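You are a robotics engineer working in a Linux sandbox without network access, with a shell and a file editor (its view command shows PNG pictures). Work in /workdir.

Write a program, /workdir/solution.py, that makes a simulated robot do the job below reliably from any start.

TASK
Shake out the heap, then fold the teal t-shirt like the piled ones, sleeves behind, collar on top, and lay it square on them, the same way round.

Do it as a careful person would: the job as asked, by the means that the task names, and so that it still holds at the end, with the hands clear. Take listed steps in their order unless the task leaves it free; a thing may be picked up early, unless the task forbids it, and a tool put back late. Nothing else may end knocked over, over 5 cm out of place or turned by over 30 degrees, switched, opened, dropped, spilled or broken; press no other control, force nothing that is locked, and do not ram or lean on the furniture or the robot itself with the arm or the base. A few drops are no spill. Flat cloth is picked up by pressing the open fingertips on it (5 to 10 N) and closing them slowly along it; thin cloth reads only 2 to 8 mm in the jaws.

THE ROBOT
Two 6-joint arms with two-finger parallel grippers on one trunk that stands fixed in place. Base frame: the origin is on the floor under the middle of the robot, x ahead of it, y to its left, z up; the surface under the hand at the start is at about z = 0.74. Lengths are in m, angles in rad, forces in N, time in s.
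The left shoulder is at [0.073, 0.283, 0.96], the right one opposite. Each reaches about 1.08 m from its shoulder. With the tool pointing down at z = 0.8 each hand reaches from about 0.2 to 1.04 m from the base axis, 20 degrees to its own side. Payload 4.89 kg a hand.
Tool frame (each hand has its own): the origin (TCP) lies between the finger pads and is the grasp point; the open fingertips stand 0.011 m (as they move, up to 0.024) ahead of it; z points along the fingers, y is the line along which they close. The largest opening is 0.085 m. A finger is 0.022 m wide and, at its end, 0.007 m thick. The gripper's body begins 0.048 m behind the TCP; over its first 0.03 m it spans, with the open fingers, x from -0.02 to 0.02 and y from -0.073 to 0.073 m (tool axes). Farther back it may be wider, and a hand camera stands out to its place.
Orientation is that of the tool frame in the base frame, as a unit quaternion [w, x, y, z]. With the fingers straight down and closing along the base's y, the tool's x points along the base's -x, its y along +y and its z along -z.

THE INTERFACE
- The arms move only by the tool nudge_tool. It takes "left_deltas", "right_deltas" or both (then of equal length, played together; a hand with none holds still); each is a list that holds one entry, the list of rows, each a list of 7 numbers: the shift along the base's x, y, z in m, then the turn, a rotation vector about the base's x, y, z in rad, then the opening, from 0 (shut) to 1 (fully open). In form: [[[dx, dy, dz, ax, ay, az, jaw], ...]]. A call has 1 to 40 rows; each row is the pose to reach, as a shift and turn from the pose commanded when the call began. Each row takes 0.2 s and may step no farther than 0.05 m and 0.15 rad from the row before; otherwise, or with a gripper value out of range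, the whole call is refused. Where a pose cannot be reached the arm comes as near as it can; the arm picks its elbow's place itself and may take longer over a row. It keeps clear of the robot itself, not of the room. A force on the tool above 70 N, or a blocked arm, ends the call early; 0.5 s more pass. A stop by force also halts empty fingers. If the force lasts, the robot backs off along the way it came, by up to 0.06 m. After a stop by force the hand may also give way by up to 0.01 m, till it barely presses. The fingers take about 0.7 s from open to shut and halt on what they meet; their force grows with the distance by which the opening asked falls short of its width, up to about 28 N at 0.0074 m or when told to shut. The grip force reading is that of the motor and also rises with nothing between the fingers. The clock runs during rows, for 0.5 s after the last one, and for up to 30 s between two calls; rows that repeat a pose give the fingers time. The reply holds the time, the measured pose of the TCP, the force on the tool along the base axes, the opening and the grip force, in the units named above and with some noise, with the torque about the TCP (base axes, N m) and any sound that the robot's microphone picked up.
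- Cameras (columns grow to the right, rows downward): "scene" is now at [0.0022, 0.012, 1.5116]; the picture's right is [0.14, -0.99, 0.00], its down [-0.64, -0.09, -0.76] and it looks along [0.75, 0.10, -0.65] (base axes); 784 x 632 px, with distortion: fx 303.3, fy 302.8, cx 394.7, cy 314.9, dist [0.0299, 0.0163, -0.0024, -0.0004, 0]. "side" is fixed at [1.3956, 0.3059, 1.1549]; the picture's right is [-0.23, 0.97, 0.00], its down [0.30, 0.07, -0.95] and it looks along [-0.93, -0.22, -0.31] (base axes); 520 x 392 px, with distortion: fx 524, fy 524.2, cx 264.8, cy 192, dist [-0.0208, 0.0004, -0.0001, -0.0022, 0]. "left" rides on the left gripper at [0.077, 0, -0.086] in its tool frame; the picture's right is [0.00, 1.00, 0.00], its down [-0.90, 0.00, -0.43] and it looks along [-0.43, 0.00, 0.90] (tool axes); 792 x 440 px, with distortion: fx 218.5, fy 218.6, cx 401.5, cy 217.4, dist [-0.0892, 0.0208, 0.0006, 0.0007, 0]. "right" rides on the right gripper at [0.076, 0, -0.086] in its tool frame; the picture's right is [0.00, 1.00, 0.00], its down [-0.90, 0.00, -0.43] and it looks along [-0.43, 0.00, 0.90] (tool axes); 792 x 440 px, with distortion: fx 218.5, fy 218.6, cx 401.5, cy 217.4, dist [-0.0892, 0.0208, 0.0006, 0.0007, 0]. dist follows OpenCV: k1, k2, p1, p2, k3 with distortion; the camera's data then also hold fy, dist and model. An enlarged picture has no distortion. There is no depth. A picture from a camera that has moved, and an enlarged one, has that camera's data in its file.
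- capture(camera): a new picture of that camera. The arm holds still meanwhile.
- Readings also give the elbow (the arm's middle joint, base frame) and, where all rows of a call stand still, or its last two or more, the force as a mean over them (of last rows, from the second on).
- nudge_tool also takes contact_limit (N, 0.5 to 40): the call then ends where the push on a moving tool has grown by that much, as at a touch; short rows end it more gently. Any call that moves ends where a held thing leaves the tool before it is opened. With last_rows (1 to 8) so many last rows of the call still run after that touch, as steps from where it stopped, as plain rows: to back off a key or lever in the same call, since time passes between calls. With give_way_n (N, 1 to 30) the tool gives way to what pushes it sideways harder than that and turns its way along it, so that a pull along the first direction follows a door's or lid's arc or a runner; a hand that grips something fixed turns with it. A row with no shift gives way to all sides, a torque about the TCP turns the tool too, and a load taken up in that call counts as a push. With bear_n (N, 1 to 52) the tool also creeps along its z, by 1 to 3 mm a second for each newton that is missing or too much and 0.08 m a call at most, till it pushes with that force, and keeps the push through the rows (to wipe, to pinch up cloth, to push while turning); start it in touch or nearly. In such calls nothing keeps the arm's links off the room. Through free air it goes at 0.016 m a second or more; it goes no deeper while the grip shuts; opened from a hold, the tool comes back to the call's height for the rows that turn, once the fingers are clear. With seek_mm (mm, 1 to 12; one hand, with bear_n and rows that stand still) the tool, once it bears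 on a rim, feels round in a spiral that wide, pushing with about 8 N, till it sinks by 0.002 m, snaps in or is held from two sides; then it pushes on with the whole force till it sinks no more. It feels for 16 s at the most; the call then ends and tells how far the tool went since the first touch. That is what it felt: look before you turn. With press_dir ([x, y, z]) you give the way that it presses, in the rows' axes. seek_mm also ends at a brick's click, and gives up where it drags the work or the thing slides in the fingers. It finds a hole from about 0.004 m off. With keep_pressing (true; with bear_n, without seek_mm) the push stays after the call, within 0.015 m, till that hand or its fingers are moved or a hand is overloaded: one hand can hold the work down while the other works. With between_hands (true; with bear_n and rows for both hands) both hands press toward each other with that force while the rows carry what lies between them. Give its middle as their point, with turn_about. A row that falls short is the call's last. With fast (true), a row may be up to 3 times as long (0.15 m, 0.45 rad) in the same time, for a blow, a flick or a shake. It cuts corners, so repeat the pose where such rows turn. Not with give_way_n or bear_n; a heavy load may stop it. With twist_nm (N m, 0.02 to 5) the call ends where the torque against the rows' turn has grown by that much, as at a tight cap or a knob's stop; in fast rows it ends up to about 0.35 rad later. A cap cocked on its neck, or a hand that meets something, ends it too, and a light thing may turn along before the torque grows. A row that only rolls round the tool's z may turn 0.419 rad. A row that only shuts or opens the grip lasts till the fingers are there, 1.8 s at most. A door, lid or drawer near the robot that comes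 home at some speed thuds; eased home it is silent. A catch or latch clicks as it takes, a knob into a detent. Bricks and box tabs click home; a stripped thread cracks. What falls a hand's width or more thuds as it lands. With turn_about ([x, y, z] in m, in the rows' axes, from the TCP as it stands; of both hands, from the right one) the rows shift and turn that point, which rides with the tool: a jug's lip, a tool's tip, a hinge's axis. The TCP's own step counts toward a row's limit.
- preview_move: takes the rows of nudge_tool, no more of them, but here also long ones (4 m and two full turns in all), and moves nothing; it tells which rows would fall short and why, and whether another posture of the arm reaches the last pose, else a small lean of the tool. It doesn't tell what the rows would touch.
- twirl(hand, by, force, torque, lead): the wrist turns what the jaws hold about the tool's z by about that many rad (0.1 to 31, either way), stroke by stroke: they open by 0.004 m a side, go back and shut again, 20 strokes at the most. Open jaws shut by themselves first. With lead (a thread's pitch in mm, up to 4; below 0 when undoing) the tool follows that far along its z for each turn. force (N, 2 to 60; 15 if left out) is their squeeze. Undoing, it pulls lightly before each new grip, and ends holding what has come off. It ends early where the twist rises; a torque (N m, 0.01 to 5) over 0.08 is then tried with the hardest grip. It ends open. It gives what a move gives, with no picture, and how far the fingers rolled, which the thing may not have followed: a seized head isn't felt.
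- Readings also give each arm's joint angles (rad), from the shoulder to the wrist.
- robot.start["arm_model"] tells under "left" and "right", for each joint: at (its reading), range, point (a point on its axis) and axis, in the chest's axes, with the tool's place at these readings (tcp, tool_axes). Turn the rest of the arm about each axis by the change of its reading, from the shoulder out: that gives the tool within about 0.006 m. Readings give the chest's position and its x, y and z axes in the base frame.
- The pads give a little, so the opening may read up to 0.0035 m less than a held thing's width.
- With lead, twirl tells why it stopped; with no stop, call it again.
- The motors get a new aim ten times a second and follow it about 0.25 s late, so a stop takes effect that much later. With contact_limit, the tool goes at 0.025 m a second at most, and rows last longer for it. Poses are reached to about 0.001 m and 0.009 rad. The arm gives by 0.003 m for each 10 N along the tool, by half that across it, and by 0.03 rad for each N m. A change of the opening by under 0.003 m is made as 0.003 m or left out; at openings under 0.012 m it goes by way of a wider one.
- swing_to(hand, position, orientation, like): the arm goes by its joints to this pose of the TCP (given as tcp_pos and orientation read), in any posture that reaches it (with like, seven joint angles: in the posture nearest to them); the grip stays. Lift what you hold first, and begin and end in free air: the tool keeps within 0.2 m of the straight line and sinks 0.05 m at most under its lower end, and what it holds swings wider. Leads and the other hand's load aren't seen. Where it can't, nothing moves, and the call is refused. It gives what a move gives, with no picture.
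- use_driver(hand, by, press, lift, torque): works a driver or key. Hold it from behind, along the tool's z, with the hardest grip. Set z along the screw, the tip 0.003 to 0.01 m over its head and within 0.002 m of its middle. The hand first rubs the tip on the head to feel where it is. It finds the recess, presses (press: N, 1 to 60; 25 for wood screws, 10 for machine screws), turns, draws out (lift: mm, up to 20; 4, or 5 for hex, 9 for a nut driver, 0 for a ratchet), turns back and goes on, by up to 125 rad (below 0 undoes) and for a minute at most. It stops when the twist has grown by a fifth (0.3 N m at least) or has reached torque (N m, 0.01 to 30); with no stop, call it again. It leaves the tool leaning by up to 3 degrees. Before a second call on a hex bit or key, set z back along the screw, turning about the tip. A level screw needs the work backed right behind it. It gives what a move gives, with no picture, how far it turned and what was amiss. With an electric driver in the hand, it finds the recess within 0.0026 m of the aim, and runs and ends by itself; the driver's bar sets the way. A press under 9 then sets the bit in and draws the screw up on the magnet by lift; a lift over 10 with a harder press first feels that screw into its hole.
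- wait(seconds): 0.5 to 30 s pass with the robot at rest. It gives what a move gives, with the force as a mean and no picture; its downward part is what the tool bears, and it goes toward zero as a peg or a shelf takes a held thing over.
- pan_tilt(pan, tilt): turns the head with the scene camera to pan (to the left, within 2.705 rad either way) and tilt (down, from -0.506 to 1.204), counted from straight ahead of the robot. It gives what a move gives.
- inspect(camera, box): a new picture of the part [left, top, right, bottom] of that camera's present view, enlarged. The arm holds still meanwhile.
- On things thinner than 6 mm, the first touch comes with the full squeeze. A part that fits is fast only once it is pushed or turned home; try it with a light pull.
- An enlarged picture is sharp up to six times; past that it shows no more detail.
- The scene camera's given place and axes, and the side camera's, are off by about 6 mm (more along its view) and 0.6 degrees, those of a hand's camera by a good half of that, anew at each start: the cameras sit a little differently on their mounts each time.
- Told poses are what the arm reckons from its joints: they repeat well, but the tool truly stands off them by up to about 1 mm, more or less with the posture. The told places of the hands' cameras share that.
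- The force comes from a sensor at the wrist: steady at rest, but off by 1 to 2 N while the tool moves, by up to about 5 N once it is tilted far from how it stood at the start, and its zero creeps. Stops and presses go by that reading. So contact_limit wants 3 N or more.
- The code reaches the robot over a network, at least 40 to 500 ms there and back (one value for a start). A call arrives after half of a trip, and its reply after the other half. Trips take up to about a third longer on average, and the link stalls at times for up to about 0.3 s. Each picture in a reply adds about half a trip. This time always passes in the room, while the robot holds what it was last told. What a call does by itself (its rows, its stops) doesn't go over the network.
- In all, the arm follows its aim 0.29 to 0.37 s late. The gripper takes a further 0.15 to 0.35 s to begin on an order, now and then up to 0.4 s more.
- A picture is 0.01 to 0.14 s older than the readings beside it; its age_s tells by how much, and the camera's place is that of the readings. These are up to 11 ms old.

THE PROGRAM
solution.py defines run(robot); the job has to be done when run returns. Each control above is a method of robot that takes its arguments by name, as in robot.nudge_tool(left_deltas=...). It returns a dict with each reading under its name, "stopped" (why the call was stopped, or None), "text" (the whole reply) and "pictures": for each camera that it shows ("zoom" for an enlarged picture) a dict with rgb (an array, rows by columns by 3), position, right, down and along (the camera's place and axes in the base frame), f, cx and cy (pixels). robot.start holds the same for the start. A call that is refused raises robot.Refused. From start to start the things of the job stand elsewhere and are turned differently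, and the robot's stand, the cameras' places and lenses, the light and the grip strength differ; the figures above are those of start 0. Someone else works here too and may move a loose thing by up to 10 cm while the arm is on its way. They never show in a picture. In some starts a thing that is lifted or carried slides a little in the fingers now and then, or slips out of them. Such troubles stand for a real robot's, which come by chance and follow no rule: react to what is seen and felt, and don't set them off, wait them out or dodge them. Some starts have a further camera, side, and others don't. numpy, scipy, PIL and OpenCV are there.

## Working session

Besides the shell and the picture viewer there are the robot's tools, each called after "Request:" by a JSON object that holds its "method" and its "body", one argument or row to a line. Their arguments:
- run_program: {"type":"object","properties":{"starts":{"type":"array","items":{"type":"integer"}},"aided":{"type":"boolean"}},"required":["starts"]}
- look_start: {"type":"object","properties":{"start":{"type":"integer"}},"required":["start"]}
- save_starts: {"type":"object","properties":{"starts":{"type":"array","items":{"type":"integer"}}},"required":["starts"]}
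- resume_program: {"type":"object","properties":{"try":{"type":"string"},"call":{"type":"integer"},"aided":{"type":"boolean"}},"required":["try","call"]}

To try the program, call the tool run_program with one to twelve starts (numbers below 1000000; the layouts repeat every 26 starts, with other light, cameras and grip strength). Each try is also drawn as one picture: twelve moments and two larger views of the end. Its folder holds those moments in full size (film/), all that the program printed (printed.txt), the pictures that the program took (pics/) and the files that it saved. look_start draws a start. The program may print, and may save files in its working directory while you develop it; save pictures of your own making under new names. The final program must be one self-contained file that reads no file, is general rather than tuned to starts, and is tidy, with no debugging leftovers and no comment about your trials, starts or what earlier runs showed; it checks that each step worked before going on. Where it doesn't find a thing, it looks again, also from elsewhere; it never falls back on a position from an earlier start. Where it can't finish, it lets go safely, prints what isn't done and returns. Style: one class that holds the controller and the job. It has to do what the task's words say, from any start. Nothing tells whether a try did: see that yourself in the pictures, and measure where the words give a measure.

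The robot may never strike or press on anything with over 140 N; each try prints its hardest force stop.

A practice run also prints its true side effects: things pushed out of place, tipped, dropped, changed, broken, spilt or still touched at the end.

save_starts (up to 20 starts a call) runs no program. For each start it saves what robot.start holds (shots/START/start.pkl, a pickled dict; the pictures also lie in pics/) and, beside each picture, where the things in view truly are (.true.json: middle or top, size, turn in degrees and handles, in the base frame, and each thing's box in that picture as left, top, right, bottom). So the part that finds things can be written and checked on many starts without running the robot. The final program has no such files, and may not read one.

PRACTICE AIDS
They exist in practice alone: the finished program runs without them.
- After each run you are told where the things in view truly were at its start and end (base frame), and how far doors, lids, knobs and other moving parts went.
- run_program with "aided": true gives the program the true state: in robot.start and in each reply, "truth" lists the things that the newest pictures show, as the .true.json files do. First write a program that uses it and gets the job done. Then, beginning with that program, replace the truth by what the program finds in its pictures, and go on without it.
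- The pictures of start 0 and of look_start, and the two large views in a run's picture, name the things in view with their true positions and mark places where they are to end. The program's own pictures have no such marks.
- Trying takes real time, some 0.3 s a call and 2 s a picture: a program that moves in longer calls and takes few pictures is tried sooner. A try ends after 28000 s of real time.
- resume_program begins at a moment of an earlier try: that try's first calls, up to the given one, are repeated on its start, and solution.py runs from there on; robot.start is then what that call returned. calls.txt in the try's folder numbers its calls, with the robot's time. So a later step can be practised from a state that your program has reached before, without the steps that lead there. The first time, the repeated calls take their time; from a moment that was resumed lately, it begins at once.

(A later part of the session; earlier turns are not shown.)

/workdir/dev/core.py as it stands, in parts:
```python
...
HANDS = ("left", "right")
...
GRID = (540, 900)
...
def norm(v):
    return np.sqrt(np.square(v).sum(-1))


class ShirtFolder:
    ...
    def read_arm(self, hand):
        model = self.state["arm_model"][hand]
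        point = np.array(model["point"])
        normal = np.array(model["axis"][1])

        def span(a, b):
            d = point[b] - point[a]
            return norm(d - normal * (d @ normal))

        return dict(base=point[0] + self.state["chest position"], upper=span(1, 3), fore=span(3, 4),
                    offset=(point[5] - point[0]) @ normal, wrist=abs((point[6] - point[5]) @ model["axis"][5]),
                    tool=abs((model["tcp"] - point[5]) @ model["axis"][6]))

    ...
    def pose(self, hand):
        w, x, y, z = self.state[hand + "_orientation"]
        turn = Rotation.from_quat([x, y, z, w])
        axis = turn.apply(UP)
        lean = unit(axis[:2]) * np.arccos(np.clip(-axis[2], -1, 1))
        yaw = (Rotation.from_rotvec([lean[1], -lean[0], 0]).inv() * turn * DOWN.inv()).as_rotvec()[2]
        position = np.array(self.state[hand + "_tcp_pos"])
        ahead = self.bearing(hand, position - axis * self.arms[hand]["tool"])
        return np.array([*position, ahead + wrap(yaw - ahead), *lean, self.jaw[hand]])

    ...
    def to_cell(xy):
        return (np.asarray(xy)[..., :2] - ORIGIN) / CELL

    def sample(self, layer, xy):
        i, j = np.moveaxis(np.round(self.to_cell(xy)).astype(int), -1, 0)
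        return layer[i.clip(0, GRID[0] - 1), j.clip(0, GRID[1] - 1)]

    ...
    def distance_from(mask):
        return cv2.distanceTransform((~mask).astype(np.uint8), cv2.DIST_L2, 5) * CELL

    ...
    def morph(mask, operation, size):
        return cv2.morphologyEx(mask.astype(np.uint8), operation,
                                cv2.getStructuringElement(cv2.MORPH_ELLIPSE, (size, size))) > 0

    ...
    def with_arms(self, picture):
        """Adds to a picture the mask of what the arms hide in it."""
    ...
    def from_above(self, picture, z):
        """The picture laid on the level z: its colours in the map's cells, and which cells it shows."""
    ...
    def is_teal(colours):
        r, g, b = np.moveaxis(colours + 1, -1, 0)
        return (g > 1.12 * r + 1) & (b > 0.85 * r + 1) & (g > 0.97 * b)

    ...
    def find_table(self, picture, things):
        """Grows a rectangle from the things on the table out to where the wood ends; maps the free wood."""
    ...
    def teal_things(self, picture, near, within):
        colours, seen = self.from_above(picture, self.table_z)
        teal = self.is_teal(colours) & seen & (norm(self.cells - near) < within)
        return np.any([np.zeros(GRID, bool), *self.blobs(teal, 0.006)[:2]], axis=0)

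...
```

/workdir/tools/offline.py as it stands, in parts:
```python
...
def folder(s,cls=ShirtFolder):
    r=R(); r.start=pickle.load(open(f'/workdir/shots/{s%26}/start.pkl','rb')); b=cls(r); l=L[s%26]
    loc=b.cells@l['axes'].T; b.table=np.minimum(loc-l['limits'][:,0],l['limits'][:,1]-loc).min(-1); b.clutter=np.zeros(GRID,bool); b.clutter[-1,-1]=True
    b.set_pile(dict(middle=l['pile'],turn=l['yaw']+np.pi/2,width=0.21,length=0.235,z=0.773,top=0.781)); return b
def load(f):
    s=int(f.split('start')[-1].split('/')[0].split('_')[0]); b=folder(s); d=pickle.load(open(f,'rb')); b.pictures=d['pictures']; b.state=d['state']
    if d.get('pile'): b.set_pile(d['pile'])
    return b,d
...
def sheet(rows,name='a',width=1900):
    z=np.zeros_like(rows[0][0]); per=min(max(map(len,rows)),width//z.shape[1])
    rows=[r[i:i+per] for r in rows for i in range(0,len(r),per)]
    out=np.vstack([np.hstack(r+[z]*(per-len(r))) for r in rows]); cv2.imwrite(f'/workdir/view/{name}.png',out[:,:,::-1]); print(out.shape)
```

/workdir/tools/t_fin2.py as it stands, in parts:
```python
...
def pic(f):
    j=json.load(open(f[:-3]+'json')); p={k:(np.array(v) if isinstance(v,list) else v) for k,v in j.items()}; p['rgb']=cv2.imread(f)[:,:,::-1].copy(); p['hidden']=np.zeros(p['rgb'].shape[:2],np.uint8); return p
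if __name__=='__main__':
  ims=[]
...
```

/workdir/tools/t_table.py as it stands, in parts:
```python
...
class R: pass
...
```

View /workdir/view/a.png

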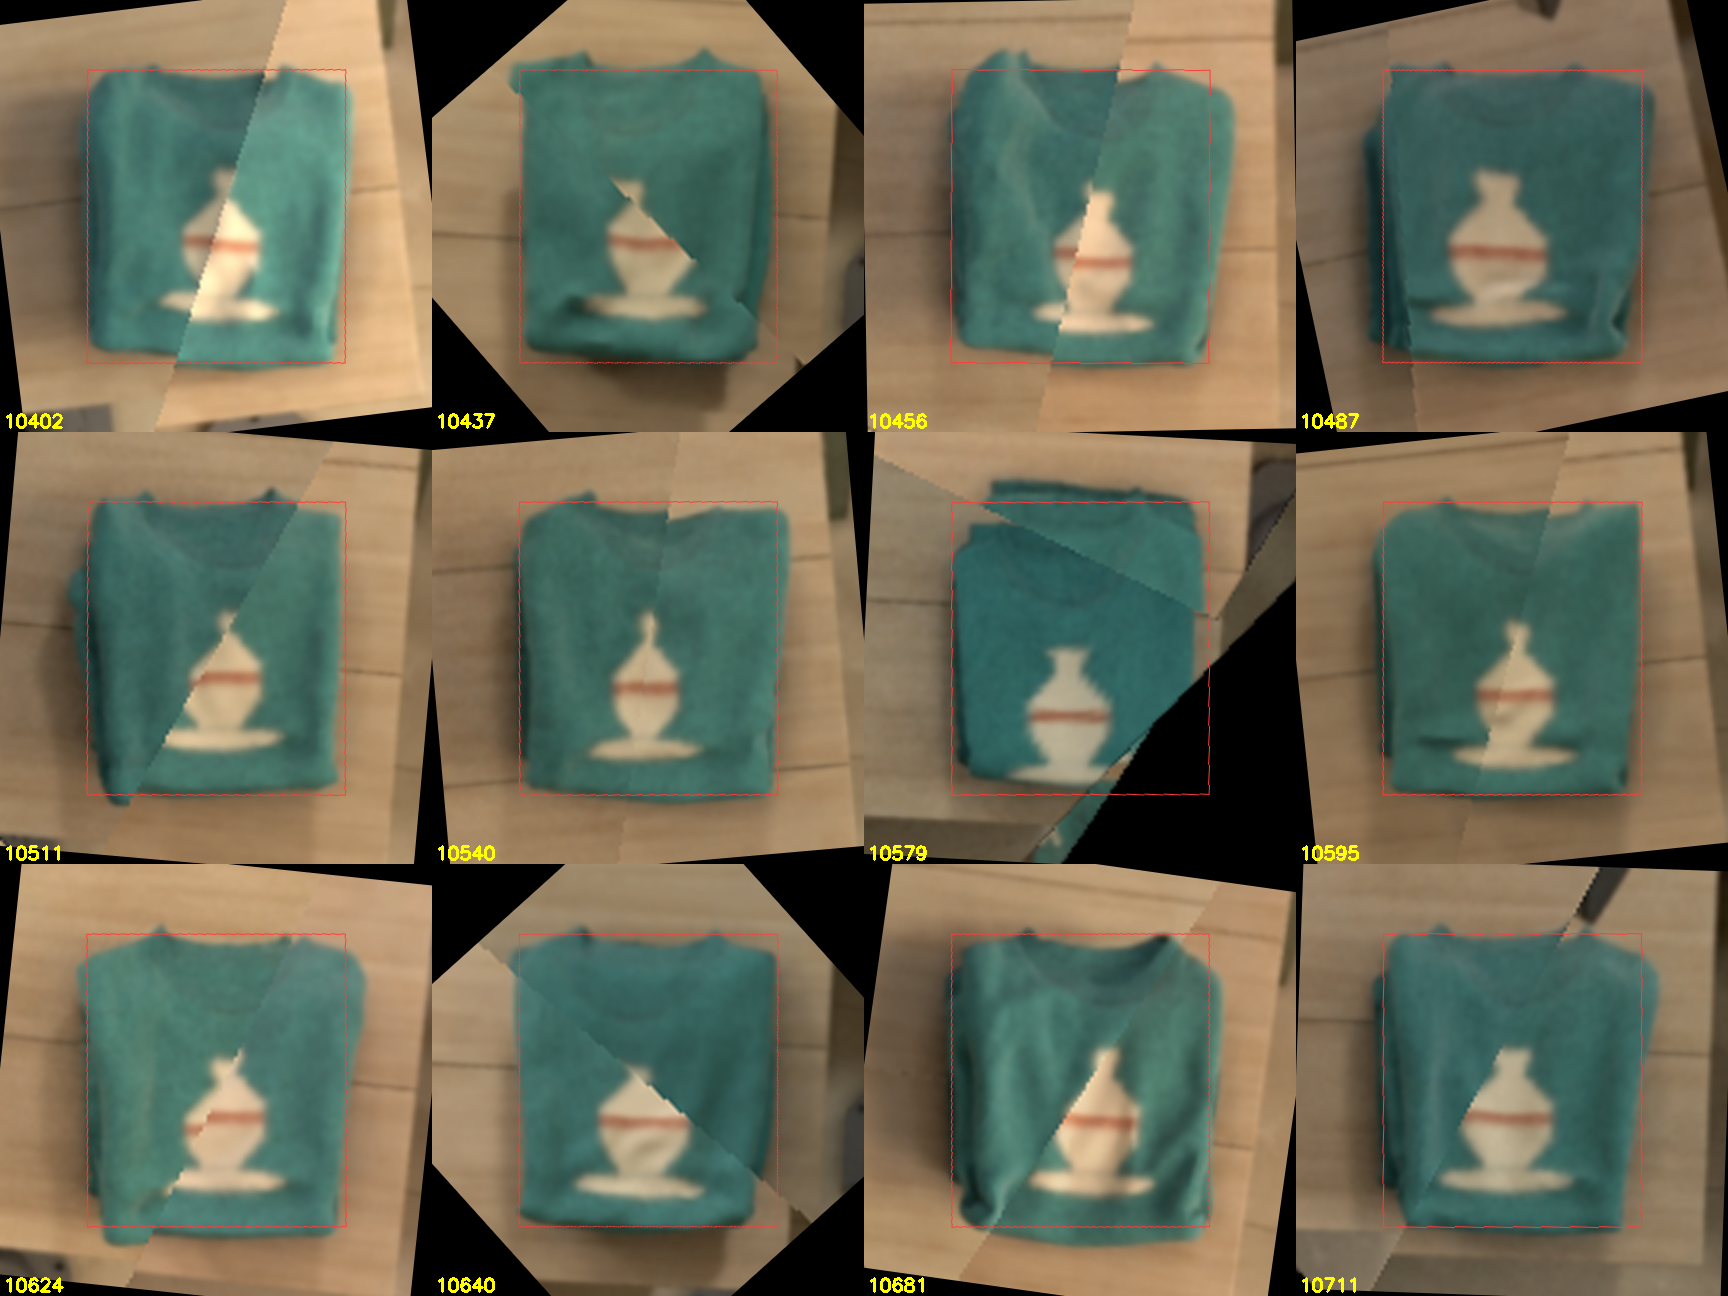

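View /workdir/runs/022_start10579/film.png

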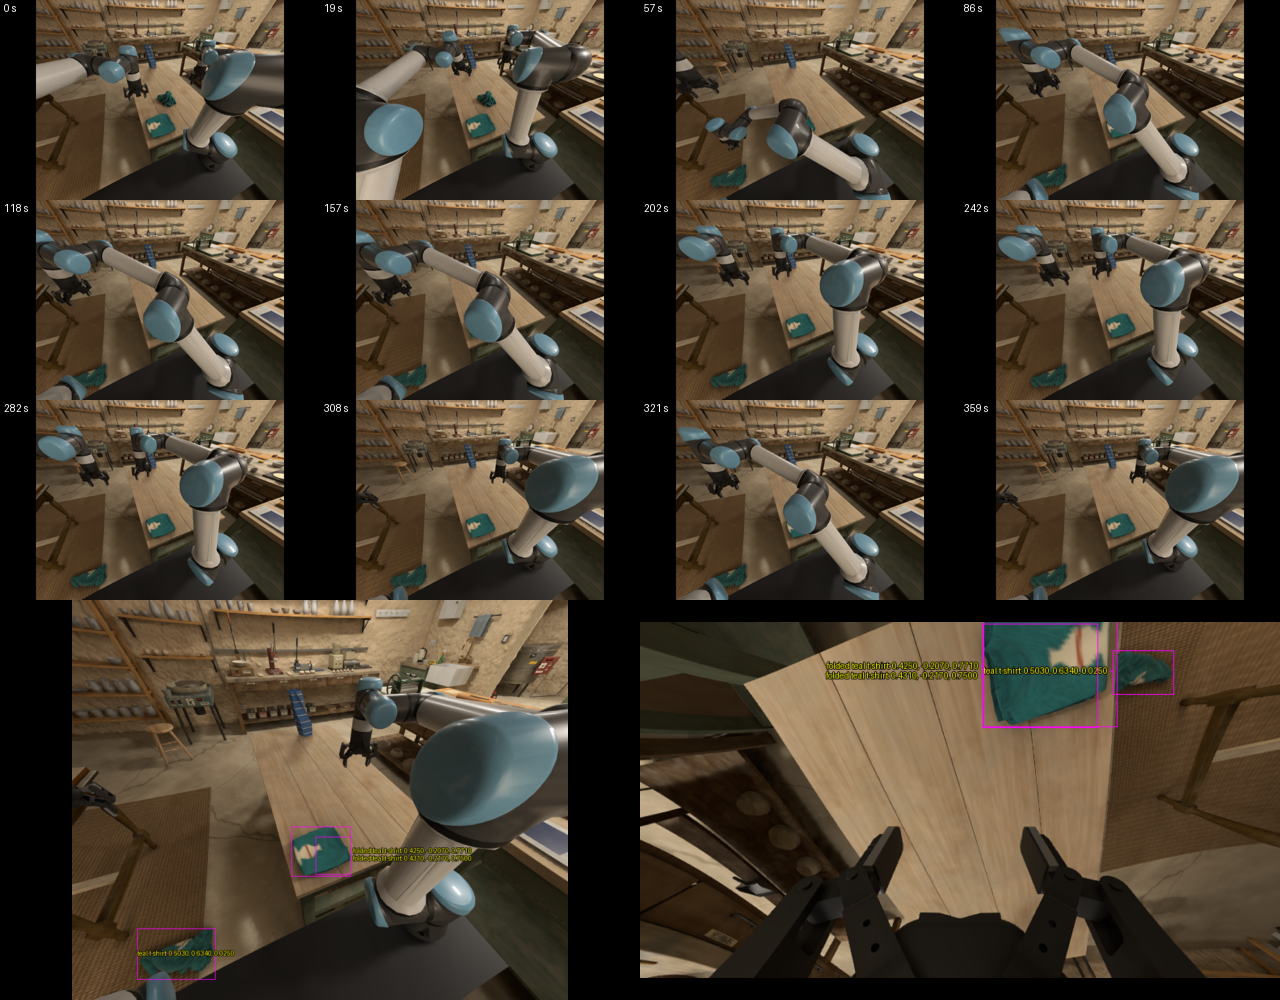

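```bash
cd /workdir/tools; head -40 ../runs/022_start10579/calls.txt | tr '\n' ';'; ls ../runs/022_start10579/pics | grep png | head -24 | tr '\n' ' '; cat ../runs/022_start10579/pics/004_scene.json; ls; ls ../shots | tr '\n' ' '; python3 -c "
import pickle,numpy as np
L=pickle.load(open('/workdir/dev/layouts.pkl','rb')); print(L[23])"
```

```text
1 0.3 s capture;2 2.6 s nudge_tool;3 2.9 s capture;4 3.4 s capture;5 3.9 s capture;6 6.6 s nudge_tool;7 6.9 s capture;8 7.3 s capture;9 7.8 s capture;10 11.2 s nudge_tool;11 13.2 s nudge_tool;12 14.5 s nudge_tool;13 17.4 s nudge_tool;14 17.8 s capture;15 18.2 s capture;16 18.6 s capture;17 23.5 s nudge_tool;18 29.2 s nudge_tool;19 31.2 s nudge_tool;20 31.5 s capture;21 31.9 s capture;22 35.4 s nudge_tool;23 37.6 s nudge_tool;24 41.0 s nudge_tool;25 47.3 s nudge_tool;26 48.9 s nudge_tool;27 49.2 s capture;28 49.6 s capture;29 52.2 s nudge_tool;30 54.3 s nudge_tool;31 56.8 s nudge_tool;32 59.1 s nudge_tool;33 61.8 s nudge_tool;34 63.5 s nudge_tool;35 66.4 s nudge_tool;36 68.5 s nudge_tool;37 71.1 s nudge_tool;38 72.2 s swing_to;39 73.3 s swing_to;40 76.3 s nudge_tool;000_left.png 000_right.png 000_scene.png 000_side.png 001_scene.png 003_left.png 004_right.png 005_scene.png 007_left.png 008_right.png 009_scene.png 015_left.png 016_right.png 018_scene.png 023_left.png 024_scene.png 032_right.png 033_scene.png 050_left.png 051_right.png 052_scene.png 054_left.png 055_right.png 056_scene.png all4.sh
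big.py
cam.py
chain.py
chain2.py
chain3.py
col.py
crop.py
feas.py
lay2.py
layouts.py
meas.py
mk_logged.py
mock.py
offline.py
ov.py
ov2.py
sheet.py
show.py
story.py
synth.py
t_body.py
t_clear.py
t_corners.py
t_ctr.py
t_dg.py
t_diag.py
t_end.py
t_exp.py
t_far.py
t_fin.py
t_fin2.py
t_fit.py
t_grip.py
t_line.py
t_loc.py
t_moved.py
t_neck.py
t_next.py
t_pack.py
t_pile.py
t_print.py
t_reach.py
t_rough.py
t_sites.py
t_sp.py
t_span.py
t_spread.py
t_st.py
t_states.py
t_stereo.py
t_strip.py
t_sw.py
t_table.py
t_var.py
t_why.py
t_why2.py
t_why3.py
t_wr.py
0 1 10 11 12 13 14 15 16 17 18 19 2 20 21 22 23 24 25 3 4 5 6 7 8 9 {'axes': array([[ 1.000000e+00, -1.561545e-04],
       [ 1.561545e-04,  1.000000e+00]], dtype=float32), 'limits': array([[ 0.26909432,  1.44909432],
       [-0.84871743, -0.04871743]]), 'pile': array([ 0.425, -0.207]), 'yaw': np.float64(-3.0892327760299634), 'heap': array([ 0.72 , -0.407])}cat: ../runs/022_start10579/pics/004_scene.json: No such file or directory
```

View /workdir/runs/022_start10579/pics/004_scene.png

```text
The path /workdir/runs/022_start10579/pics/004_scene.png does not exist. Please provide a valid path.
```

```bash
cd /workdir/tools; cat t_table.py; cat > t_tab2.py <<'E'
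from t_fin2 import *
from scipy.spatial.transform import Rotation as Rot
M=np.array([[0,1,0],[-0.903,0,-0.43],[-0.43,0,0.903]])
def setup(r):
    s=int(r.split('start')[1].split('_')[0]); b=folder(s); f=lambda n:pic(sorted(glob.glob(r+f'/pics/*_{n}.png'))[1+(n=='scene')])
    first=b.with_arms(pic(sorted(glob.glob(r+'/pics/*_scene.png'))[1])); st=dict(b.state)
    for h in HANDS:
        p=f(h); R=Rot.align_vectors([p['right'],p['down'],p['along']],M)[0]; x,y,z,w=R.as_quat()
        st[h+'_orientation']=[w,x,y,z]; st[h+'_tcp_pos']=p['position']-R.apply([0.077,0,-0.086])
    b.state=st; b.pictures={c:b.with_arms(f(c)) for c in ('left','right','scene')}
    things=b.teal_things(first,(0,0),1.3); b.spot=b.cells[things].mean(0); things|=b.teal_things(b.pictures['scene'],b.spot,0.45)
    return s,b,things
def view(b,p,s,label):
    col,seen=b.from_above(p,0.74); im=(255*(col.clip(0,255)/255)**0.8*np.where(seen,1,0.35)[...,None]).astype(np.uint8)
    for m,c in((folder(s).table>0,(0,255,0)),(b.table>0,(255,0,0)),(b.clutter,(0,0,255))):
        cv2.drawContours(im,cv2.findContours(m.astype(np.uint8),cv2.RETR_LIST,cv2.CHAIN_APPROX_NONE)[0],-1,c,2)
    im=np.ascontiguousarray(im[::-1,::-1]); cv2.putText(im,label,(3,25),0,.9,(255,255,0),2); return im
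if __name__=='__main__':
    s,b,things=setup(glob.glob('/workdir/runs/'+sys.argv[1])[0]); b.find_table(b.pictures['scene'],things)
    sheet([[view(b,p,s,c) for c,p in b.pictures.items()]+[cv2.resize(b.pictures['scene']['rgb'],(900,540))]])
E
python3 t_tab2.py 022_start10579
```

```text
import sys,pickle,time,json; sys.path.insert(0,'dev')
from base import *
class R: pass
ims=[]
for s in range(26):
    r=R(); r.start=pickle.load(open(f'shots/{s}/start.pkl','rb'))
    b=Base(r); t=time.time()
    if s==0: print(b.arms, b.pose('left'), b.solve('left',b.pose('left'))[1][15], r.start['left_elbow'])
    pics={c:b.with_arms(r.start['pictures'][c]) for c in('scene','left','right')}
    if s in(0,5):
        out=[]
        for c,p in pics.items():
            im=p['rgb'].copy(); im[p['hidden']>0]=im[p['hidden']>0]//2+np.array([100,0,0],np.uint8); out.append(cv2.resize(im,(600,int(600*im.shape[0]/im.shape[1]))))
        cv2.imwrite(f'view/hid{s}.png',np.vstack(out)[:,:,::-1])
    col,seen=b.from_above(pics['scene'],0.74)
    teal=b.is_teal(col)&seen
    bl=b.blobs(ndimage.binary_fill_holes(teal),0.01)
    things=np.any(bl[:2],0)
    b.find_table(pics['scene'],things)
    print(s,len(bl),np.degrees(angle_of(b.table_axes[0])).round(1),b.table_limits.round(3).tolist(),np.diff(b.table_limits).ravel().round(2),round(time.time()-t,2))
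    m=(b.table_margin(b.cells)>0).astype(np.uint8)
    im=col.copy(); im[~seen]//=3; im[teal]=(0,200,200)
    cv2.drawContours(im,cv2.findContours(m,cv2.RETR_LIST,cv2.CHAIN_APPROX_NONE)[0],-1,(255,0,0),2)
    im=cv2.resize(im[::-1,::-1],None,fx=.4,fy=.4,interpolation=cv2.INTER_AREA); cv2.putText(im,str(s),(5,20),0,.7,(255,255,0),2); ims.append(im)
ims+=[ims[0]*0]*4
cv2.imwrite('view/a.png',np.vstack([np.hstack(ims[i:i+5]) for i in range(0,30,5)])[:,:,::-1])
cv2.imwrite('view/b.png',np.hstack([cv2.imread('view/hid0.png'),cv2.imread('view/hid5.png')]))
(1080, 1800, 3)
```

View /workdir/view/a.png

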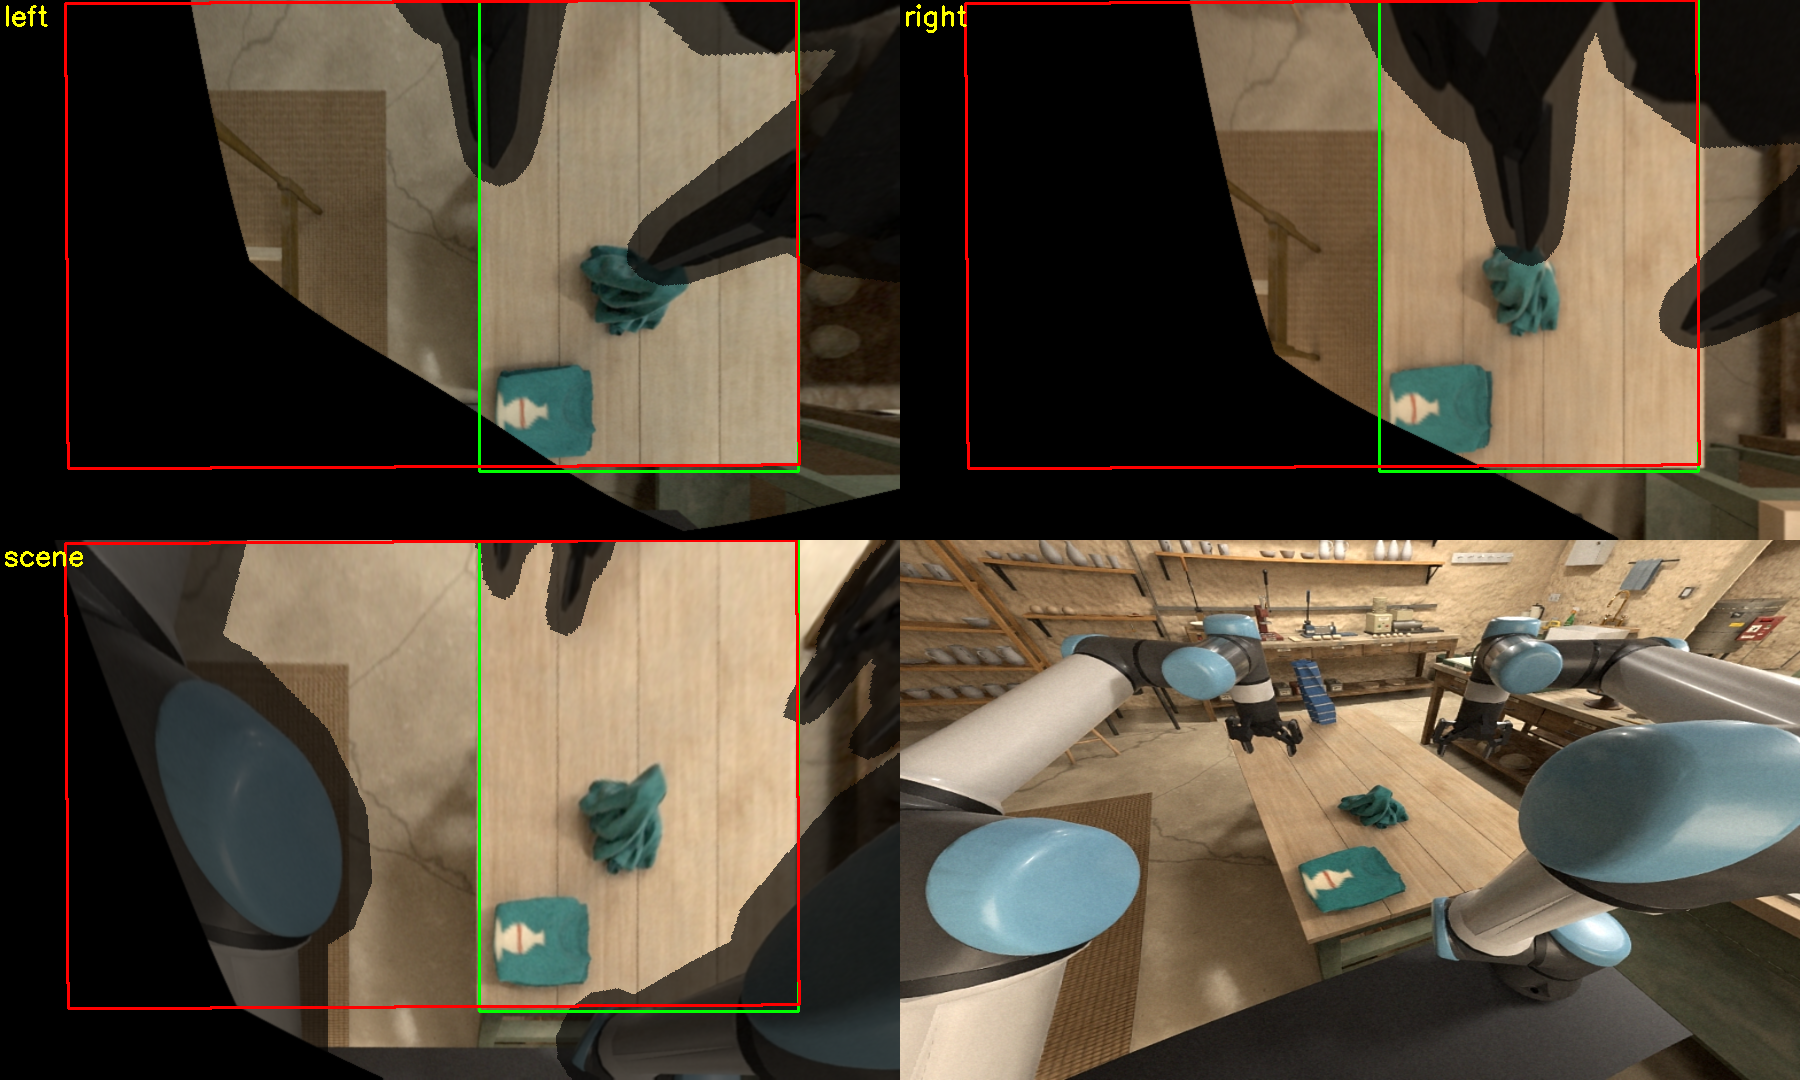

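```bash
cd /workdir/tools; cat > t_tab3.py <<'E'
from t_tab2 import *
# per true edge: share of the line with a step, per view and combined; and the greatest share inside the table
rows=[]
for r in sorted(glob.glob('/workdir/runs/01[1-6]_*')+glob.glob('/workdir/runs/022_*')):
    try: s,b,things=setup(r)
    except Exception as e: print(r,'skip',type(e)); continue
    if not(b.state['left_tcp_pos'][2]>1.1): print(r,'skip'); continue
    pickle.dump((s,b.pictures,np.packbits(things)),open('/tmp/tab/'+r.split('/')[-1]+'.pkl','wb'))
E
mkdir -p /tmp/tab; df -h /tmp | tail -1; time python3 t_tab3.py; ls /tmp/tab | wc -l
```

```text
/dev/vda        252G   13G   69G  16% /
/workdir/runs/011_start0 skip <class 'IndexError'>
72
real	0m22.435s
user	0m20.153s
sys	0m1.848s
```

```bash
cd /workdir/tools; cat > t_tab4.py <<'E'
from t_tab2 import *
def samples(pat='*'):
    for f in sorted(glob.glob(f'/tmp/tab/{pat}.pkl')):
        s,pics,th=pickle.load(open(f,'rb')); b=folder(s); b.pictures=pics
        yield f.split('/')[-1][:-4].replace('start',''),s,b,np.unpackbits(th)[:GRID[0]*GRID[1]].reshape(GRID)>0
def layers(b,things):
    out=[]
    for p in b.pictures.values():
        col,seen=b.from_above(p,0.74); gap=b.distance_from(things|b.morph(b.is_teal(col)&seen,cv2.MORPH_OPEN,5)&(b.distance_from(things)<0.1)); seen&=gap>0.015
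        tone=np.log(cv2.GaussianBlur(col,(0,0),0.8)+8); out.append((tone-np.median(tone[seen&(gap<0.1)],axis=0),seen))
    return out
if __name__=='__main__':
  for name,s,b,things in samples():
    l=L[s%26]; axes,lim=l['axes'],l['limits']; lay=layers(b,things); mid=b.cells[things].mean(0)@axes.T; txt=[]; ins=[]
    for axis,end in [(0,0),(0,1),(1,0),(1,1)]:
        out=mid[axis]+(2*end-1)*np.arange(0,1.3,0.005); along=np.linspace(lim[1-axis,0]+.02,lim[1-axis,1]-.02,100)
        spots=out[:,None,None]*axes[axis]+along[None,:,None]*axes[1-axis]; ok=((b.to_cell(spots)>=0)&(b.to_cell(spots)<GRID)).all(-1)&(norm(spots)<1.25)
        K,C=[],[]
        for tone,seen in lay:
            k=b.sample(seen,spots)&ok; k=k[4:]&k[:-4]; t=b.sample(tone,spots); d=t[4:]-t[:-4]
            K.append(k); C.append(k&((np.abs(d.mean(-1))>0.13)|(np.abs(d[...,0]-d[...,2])>0.1)))
        def prof(k,c): return ndimage.minimum_filter1d(np.where(k.sum(1)>=8,c.sum(1)/np.maximum(k.sum(1),1),0),3,origin=-1)
        P=[prof(K[2],C[2]),prof(np.any(K,0),np.any(C,0))]; e=(2*end-1)*(out[3:-1]-lim[axis,end]); at=np.abs(e)<0.03
        if np.any(K,0)[at].sum(1).max(initial=0)>=8: txt.append('%d%d %.2f/%.2f'%(axis,end,P[0][at].max(),P[1][at].max()))
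        else: txt.append('%d%d unseen   '%(axis,end))
        ins.append([p[e<-0.035].max(initial=0) for p in P])
    print(name.ljust(10),'L%-2d'%(s%26),' | '.join(txt),'|| inside',np.round(np.max(ins,0),2))
E
time python3 t_tab4.py
```

```text
012_1067   L1  00 1.00/1.00 | 01 unseen    | 10 1.00/1.00 | 11 0.86/0.76 || inside [0.16 0.16]
012_108    L4  00 1.00/1.00 | 01 0.94/1.00 | 10 1.00/1.00 | 11 unseen    || inside [1. 1.]
012_137    L7  00 1.00/1.00 | 01 0.90/1.00 | 10 0.90/0.98 | 11 unseen    || inside [0.23 0.5 ]
012_2008   L6  00 1.00/0.98 | 01 unseen    | 10 0.13/0.78 | 11 1.00/0.94 || inside [0.18 0.39]
012_257    L23 00 1.00/1.00 | 01 unseen    | 10 1.00/0.98 | 11 0.74/0.80 || inside [0.12 0.51]
012_26016  L16 00 1.00/1.00 | 01 1.00/1.00 | 10 1.00/1.00 | 11 unseen    || inside [0.15 0.5 ]
012_3137   L17 00 1.00/1.00 | 01 unseen    | 10 1.00/1.00 | 11 0.90/0.90 || inside [0.26 0.36]
012_393    L3  00 1.00/1.00 | 01 0.23/0.74 | 10 0.86/0.87 | 11 unseen    || inside [0.15 0.28]
012_52038  L12 00 1.00/1.00 | 01 1.00/1.00 | 10 1.00/1.00 | 11 unseen    || inside [0.89 0.95]
012_57     L5  00 0.71/0.44 | 01 1.00/1.00 | 10 1.00/1.00 | 11 0.00/0.00 || inside [0.16 0.35]
012_7809   L9  00 0.88/0.77 | 01 unseen    | 10 0.83/0.99 | 11 0.00/0.00 || inside [0.88 0.88]
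012_89     L11 00 0.96/0.85 | 01 1.00/0.85 | 10 1.00/1.00 | 11 unseen    || inside [0.32 0.47]
013_1323   L23 00 1.00/1.00 | 01 unseen    | 10 1.00/1.00 | 11 0.76/0.80 || inside [0.44 0.63]
013_15614  L14 00 1.00/1.00 | 01 0.00/0.82 | 10 1.00/1.00 | 11 unseen    || inside [0.27 0.37]
013_210    L2  00 1.00/1.00 | 01 1.00/1.00 | 10 0.98/1.00 | 11 unseen    || inside [0.09 0.44]
013_2600   L0  00 1.00/1.00 | 01 0.13/0.13 | 10 unseen    | 11 unseen    || inside [1. 1.]
013_266    L6  00 1.00/1.00 | 01 unseen    | 10 1.00/1.00 | 11 0.98/0.92 || inside [0.18 0.2 ]
013_305    L19 00 1.00/1.00 | 01 0.00/0.64 | 10 0.96/0.96 | 11 unseen    || inside [0.25 0.27]
013_411    L21 00 0.97/0.97 | 01 1.00/1.00 | 10 0.99/1.00 | 11 0.00/0.00 || inside [0.33 0.33]
013_4161   L1  00 0.96/1.00 | 01 unseen    | 10 1.00/1.00 | 11 0.92/0.90 || inside [0.18 0.35]
013_529    L9  00 0.92/0.79 | 01 unseen    | 10 1.00/0.99 | 11 unseen    || inside [0.19 0.37]
013_78011  L11 00 1.00/0.85 | 01 1.00/1.00 | 10 1.00/1.00 | 11 unseen    || inside [0.13 0.44]
013_797    L17 00 1.00/1.00 | 01 unseen    | 10 1.00/1.00 | 11 0.98/0.95 || inside [0.24 0.5 ]
013_9365   L5  00 0.64/0.17 | 01 1.00/1.00 | 10 0.91/1.00 | 11 0.00/0.00 || inside [0.27 0.33]
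014_1002   L14 00 1.00/1.00 | 01 1.00/1.00 | 10 1.00/1.00 | 11 unseen    || inside [0.2  0.45]
014_1031   L17 00 0.98/0.92 | 01 unseen    | 10 1.00/1.00 | 11 unseen    || inside [0.96 0.87]
014_1060   L20 00 1.00/1.00 | 01 1.00/1.00 | 10 1.00/1.00 | 11 unseen    || inside [0.35 0.44]
014_1115   L23 00 1.00/1.00 | 01 unseen    | 10 0.00/1.00 | 11 0.74/0.88 || inside [0.36 0.4 ]
014_1143   L25 00 1.00/1.00 | 01 1.00/1.00 | 10 1.00/1.00 | 11 1.00/1.00 || inside [0.26 0.26]
014_806    L0  00 1.00/1.00 | 01 0.00/0.00 | 10 1.00/1.00 | 11 0.00/0.00 || inside [0.21 0.39]
014_833    L1  00 1.00/1.00 | 01 unseen    | 10 0.00/0.97 | 11 1.00/0.72 || inside [0.2  0.17]
014_861    L3  00 1.00/1.00 | 01 1.00/1.00 | 10 1.00/1.00 | 11 unseen    || inside [0.23 0.52]
014_889    L5  00 0.67/0.13 | 01 1.00/1.00 | 10 0.93/1.00 | 11 0.00/0.00 || inside [0.11 0.11]
014_916    L6  00 1.00/0.96 | 01 unseen    | 10 1.00/1.00 | 11 0.98/0.98 || inside [0.15 0.41]
014_945    L9  00 1.00/0.85 | 01 unseen    | 10 1.00/1.00 | 11 unseen    || inside [0.24 0.47]
014_973    L11 00 0.96/0.87 | 01 1.00/1.00 | 10 1.00/1.00 | 11 unseen    || inside [0.17 0.3 ]
015_1145   L1  00 1.00/1.00 | 01 unseen    | 10 1.00/1.00 | 11 unseen    || inside [1.   0.82]
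015_1149   L5  00 1.00/0.22 | 01 1.00/1.00 | 10 0.98/1.00 | 11 0.00/0.00 || inside [0.28 0.32]
015_1150   L6  00 1.00/1.00 | 01 unseen    | 10 1.00/1.00 | 11 0.92/1.00 || inside [0.34 0.46]
015_1153   L9  00 0.96/0.84 | 01 unseen    | 10 1.00/0.90 | 11 unseen    || inside [0.22 0.34]
015_1155   L11 00 1.00/0.92 | 01 0.00/0.97 | 10 1.00/1.00 | 11 unseen    || inside [0.22 0.3 ]
015_1161   L17 00 1.00/1.00 | 01 unseen    | 10 1.00/1.00 | 11 unseen    || inside [1.   0.95]
015_1167   L23 00 1.00/1.00 | 01 unseen    | 10 1.00/0.92 | 11 0.92/0.92 || inside [0.13 0.36]
015_1169   L25 00 1.00/1.00 | 01 1.00/1.00 | 10 1.00/1.00 | 11 unseen    || inside [0.23 0.57]
015_1170   L0  00 1.00/1.00 | 01 0.00/0.00 | 10 1.00/1.00 | 11 0.00/0.00 || inside [0.24 0.37]
015_1174   L4  00 1.00/1.00 | 01 1.00/1.00 | 10 1.00/1.00 | 11 0.00/0.00 || inside [0.18 0.98]
015_1179   L9  00 0.98/0.83 | 01 unseen    | 10 0.17/0.64 | 11 unseen    || inside [0.22 0.43]
015_1205   L9  00 0.94/0.81 | 01 unseen    | 10 1.00/1.00 | 11 unseen    || inside [0.23 0.37]
016_7849   L23 00 1.00/0.99 | 01 unseen    | 10 1.00/1.00 | 11 0.68/0.89 || inside [0.16 0.46]
016_7863   L11 00 0.97/0.94 | 01 1.00/1.00 | 10 1.00/1.00 | 11 unseen    || inside [0.18 0.49]
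016_7884   L6  00 1.00/1.00 | 01 unseen    | 10 0.68/0.91 | 11 0.98/0.94 || inside [0.22 0.44]
016_7913   L9  00 0.98/0.85 | 01 unseen    | 10 1.00/0.80 | 11 unseen    || inside [0.27 0.42]
016_7931   L1  00 0.98/1.00 | 01 unseen    | 10 1.00/1.00 | 11 1.00/0.90 || inside [0.25 0.41]
016_7961   L5  00 0.73/0.36 | 01 1.00/1.00 | 10 0.68/0.73 | 11 0.00/0.00 || inside [0.23 0.29]
016_7999   L17 00 1.00/1.00 | 01 unseen    | 10 1.00/1.00 | 11 0.88/0.90 || inside [0.23 0.57]
016_8008   L0  00 1.00/1.00 | 01 0.00/0.00 | 10 1.00/1.00 | 11 unseen    || inside [0.19 0.29]
016_8037   L3  00 1.00/1.00 | 01 1.00/1.00 | 10 0.98/1.00 | 11 unseen    || inside [0.2  0.59]
016_8072   L12 00 1.00/1.00 | 01 1.00/1.00 | 10 0.81/0.83 | 11 unseen    || inside [0.43 0.94]
016_8105   L19 00 1.00/1.00 | 01 0.08/0.63 | 10 0.94/1.00 | 11 unseen    || inside [0.42 0.52]
016_8134   L22 00 1.00/1.00 | 01 1.00/1.00 | 10 1.00/1.00 | 11 0.00/0.00 || inside [0.21 0.64]
022_10402  L2  00 1.00/1.00 | 01 0.97/0.97 | 10 0.90/0.98 | 11 unseen    || inside [0.16 0.54]
022_10437  L11 00 0.90/0.87 | 01 0.40/0.88 | 10 1.00/1.00 | 11 unseen    || inside [0.29 0.51]
022_10456  L4  00 1.00/1.00 | 01 0.86/1.00 | 10 0.99/1.00 | 11 0.00/0.00 || inside [1. 1.]
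022_10487  L9  00 0.98/0.89 | 01 unseen    | 10 1.00/0.94 | 11 unseen    || inside [0.21 0.39]
022_10511  L7  00 0.98/0.98 | 01 0.93/0.96 | 10 0.91/0.91 | 11 unseen    || inside [0.37 0.5 ]
022_10540  L10 00 1.00/1.00 | 01 0.00/0.55 | 10 0.96/0.96 | 11 0.00/0.00 || inside [0.4  0.51]
022_10579  L23 00 1.00/1.00 | 01 unseen    | 10 1.00/1.00 | 11 0.77/0.83 || inside [0.23 0.37]
022_10595  L13 00 1.00/1.00 | 01 1.00/1.00 | 10 1.00/1.00 | 11 unseen    || inside [0.24 0.46]
022_10624  L16 00 1.00/1.00 | 01 1.00/1.00 | 10 1.00/1.00 | 11 0.00/0.00 || inside [0.17 0.46]
022_10640  L6  00 1.00/0.98 | 01 unseen    | 10 1.00/1.00 | 11 0.97/1.00 || inside [0.22 0.33]
022_10681  L21 00 1.00/1.00 | 01 1.00/1.00 | 10 0.84/0.84 | 11 unseen    || inside [0.24 0.26]
022_10711  L25 00 1.00/1.00 | 01 1.00/1.00 | 10 1.00/1.00 | 11 0.55/0.55 || inside [0.13 0.23]
real	0m20.132s
user	0m19.657s
sys	0m0.948s
```

```bash
cd /workdir; ls; cmp solution.py dev/core.py && cmp solution.py dev/core_022.py && echo same; grep -n "def " dev/core.py | head -120
```

```text
dev
pics
runs
shots
solution.py
start0
tools
view
same
61:def unit(v):
66:def heading(a):
70:def angle_of(v):
74:def across(v):
78:def axes_at(a):
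82:def wrap(a, period=2 * np.pi):
86:def norm(v):
93:    def __init__(self, robot):
117:    def read_arm(self, hand):
122:        def span(a, b):
131:    def rotation(pose):
134:    def bearing(self, hand, xy):
140:    def pose(self, hand):
150:    def posture(self, hand, pose):
161:    def spare(self, hand, pose):
169:    def balls(self, hand, pose):
193:    def clearance(self, poses):
198:    def aim(self, hand, xy, height, yaw=None, lean=(0, 0), jaw=None):
215:    def raised(pose, by, jaw=None):
220:    def call(self, name, **arguments):
230:    def route(self, legs, start=None):
244:    def gap_on(self, legs, start=None):
249:    def transit(self, goals):
259:    def move(self, *legs, **options):
291:    def to_cell(xy):
294:    def sample(self, layer, xy):
298:    def fill(self, polygon):
304:    def distance_from(mask):
307:    def signed_distance(self, mask):
311:    def morph(mask, operation, size):
316:    def blobs(mask, least):
323:    def rim(mask):
327:    def hull(self, mask):
333:    def project(picture, points):
345:    def photo(self, camera):
348:    def with_arms(self, picture):
366:    def from_above(self, picture, z):
376:    def is_teal(colours):
380:    def chart(self, z):
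398:    def print_in(self, outline, teal, red):
406:    def lookout(self, hand, spot, height):
418:    def aside(self, hand, *poses):
426:    def look(self, spot, hands=HANDS, apart=0.15, height=0.4):
438:    def find_table(self, picture, things):
469:    def box_of(self, mask, motif):
481:    def find_pile(self, z, near=None, within=True):
494:    def level_of(self, middle, low, high):
498:        def mismatch(z):
505:    def feel_top(self, xy, guess):
515:    def outline_of(self, box, margin=0.0):
519:    def set_pile(self, pile):
526:    def measure_pile(self, near, top=None):
539:    def track_pile(self):
545:    def teal_things(self, picture, near, within):
550:    def survey(self):
573:    def find_shirt(self):
585:    def locate(self):
598:    def off_pattern(self, local):
603:    def fit(self, mask, motif):
605:        def some(points, count):
613:        def misfit(places, blur):
629:        def refine(place, blur):
645:    def corner_grip(self, mask, corner, depth=0.022):
651:    def edge_grip(self, mask, fit, x, top):
662:    def cloth_share(self, mask, xy, radius):
667:    def likeness(self, rim, fit, point, found, radius):
672:    def free_corners(self, mask, fit, within):
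686:    def off_crease(self, xy):
692:    def as_strip(self, mask, motif):
717:    def wrinkles(self, region, z):
728:    def on_pile(self, strip):
756:    def pinch_pose(self, hand, xy, closing, jaw, slack, level=0.0, turn=0.0, lean=(0, 0)):
774:    def pinch(self, poses):
776:        def at(height):
789:    def rim_pose(self, hand, mask, place, level=0.0, depth=0.022, jaw=CORNER_JAW):
792:    def pinch_rim(self, hand, mask, place, level=0.0, inside=0.022):
802:    def holds(self, hand, least=0.0007):
805:    def check_grip(self, hands):
810:    def release(self, poses, jaw=0.4):
817:    def drop(self, hand):
821:    def put_down(self, lifting, laying, spot):
829:    def carry(self, poses, *way):
834:    def let_go(self):
853:    def sites(self, cloth, reaches, holds=(), over=(), favoured=0.0, widest=60):
866:        def margins(hand, points, allowed):
898:    def plan_hold(self, grips, jaw, slack=0.0, level=0.0, line=None, gap=0.01):
921:    def cheapest(options):
925:    def as_held(held, points):
930:    def hang_of(self, held):
934:    def take_both(self, poses):
942:    def stretch(self, held):
946:    def pair(self, middle, height, line, rise=0.0):
953:    def lift_both(self, poses, middle, height, line, speed=0.45, first=0.1):
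962:    def farthest(self, poses_at, most, gap):
970:    def can_play(self, legs, poses, gap=0.012):
975:    def shake(self, poses, times, depth=0.09):
980:    def grab_heap(self, mask):
991:    def restart(self, mask, corners):
1007:    def unfold_from(self, mask, places, level=0.0, length=0.55, inside=0.022):
1017:    def draw_out(self, hand, length):
1050:    def open_diagonal(self):
1064:    def unfold(self, hand, length=0.55):
1074:    def spread(self, *plan):
1078:    def spread_grips(self, mask, fit, corners):
1091:    def plan_spread(self, mask, fit, corners):
1114:    def plan_open(self, grips, jaw, slack=0.0, level=0.0, foldable=False):
1120:    def open_sites(self, held, lead, foldable):
1137:    def spreadings(self, poses, held, foldable):
1148:                def at(distance, height):
1170:    def can_fold(self, held, place, turn):
1179:    def plan_side_fold(self, mask, fit):
1193:    def plan_undo(self, mask, strip):
1207:    def strip_sites(self, way, collar_hand):
1211:        def works(place, turn, margin):
1223:    def side_foldings(self, poses, held):
1244:    def fold_sides(self, *plan):
1248:    def is_neat(self, strip):
1255:    def learn_from(self, strip):
1261:    def line_on_pile(self, held):
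1264:    def plan_half_fold(self, strip):
```

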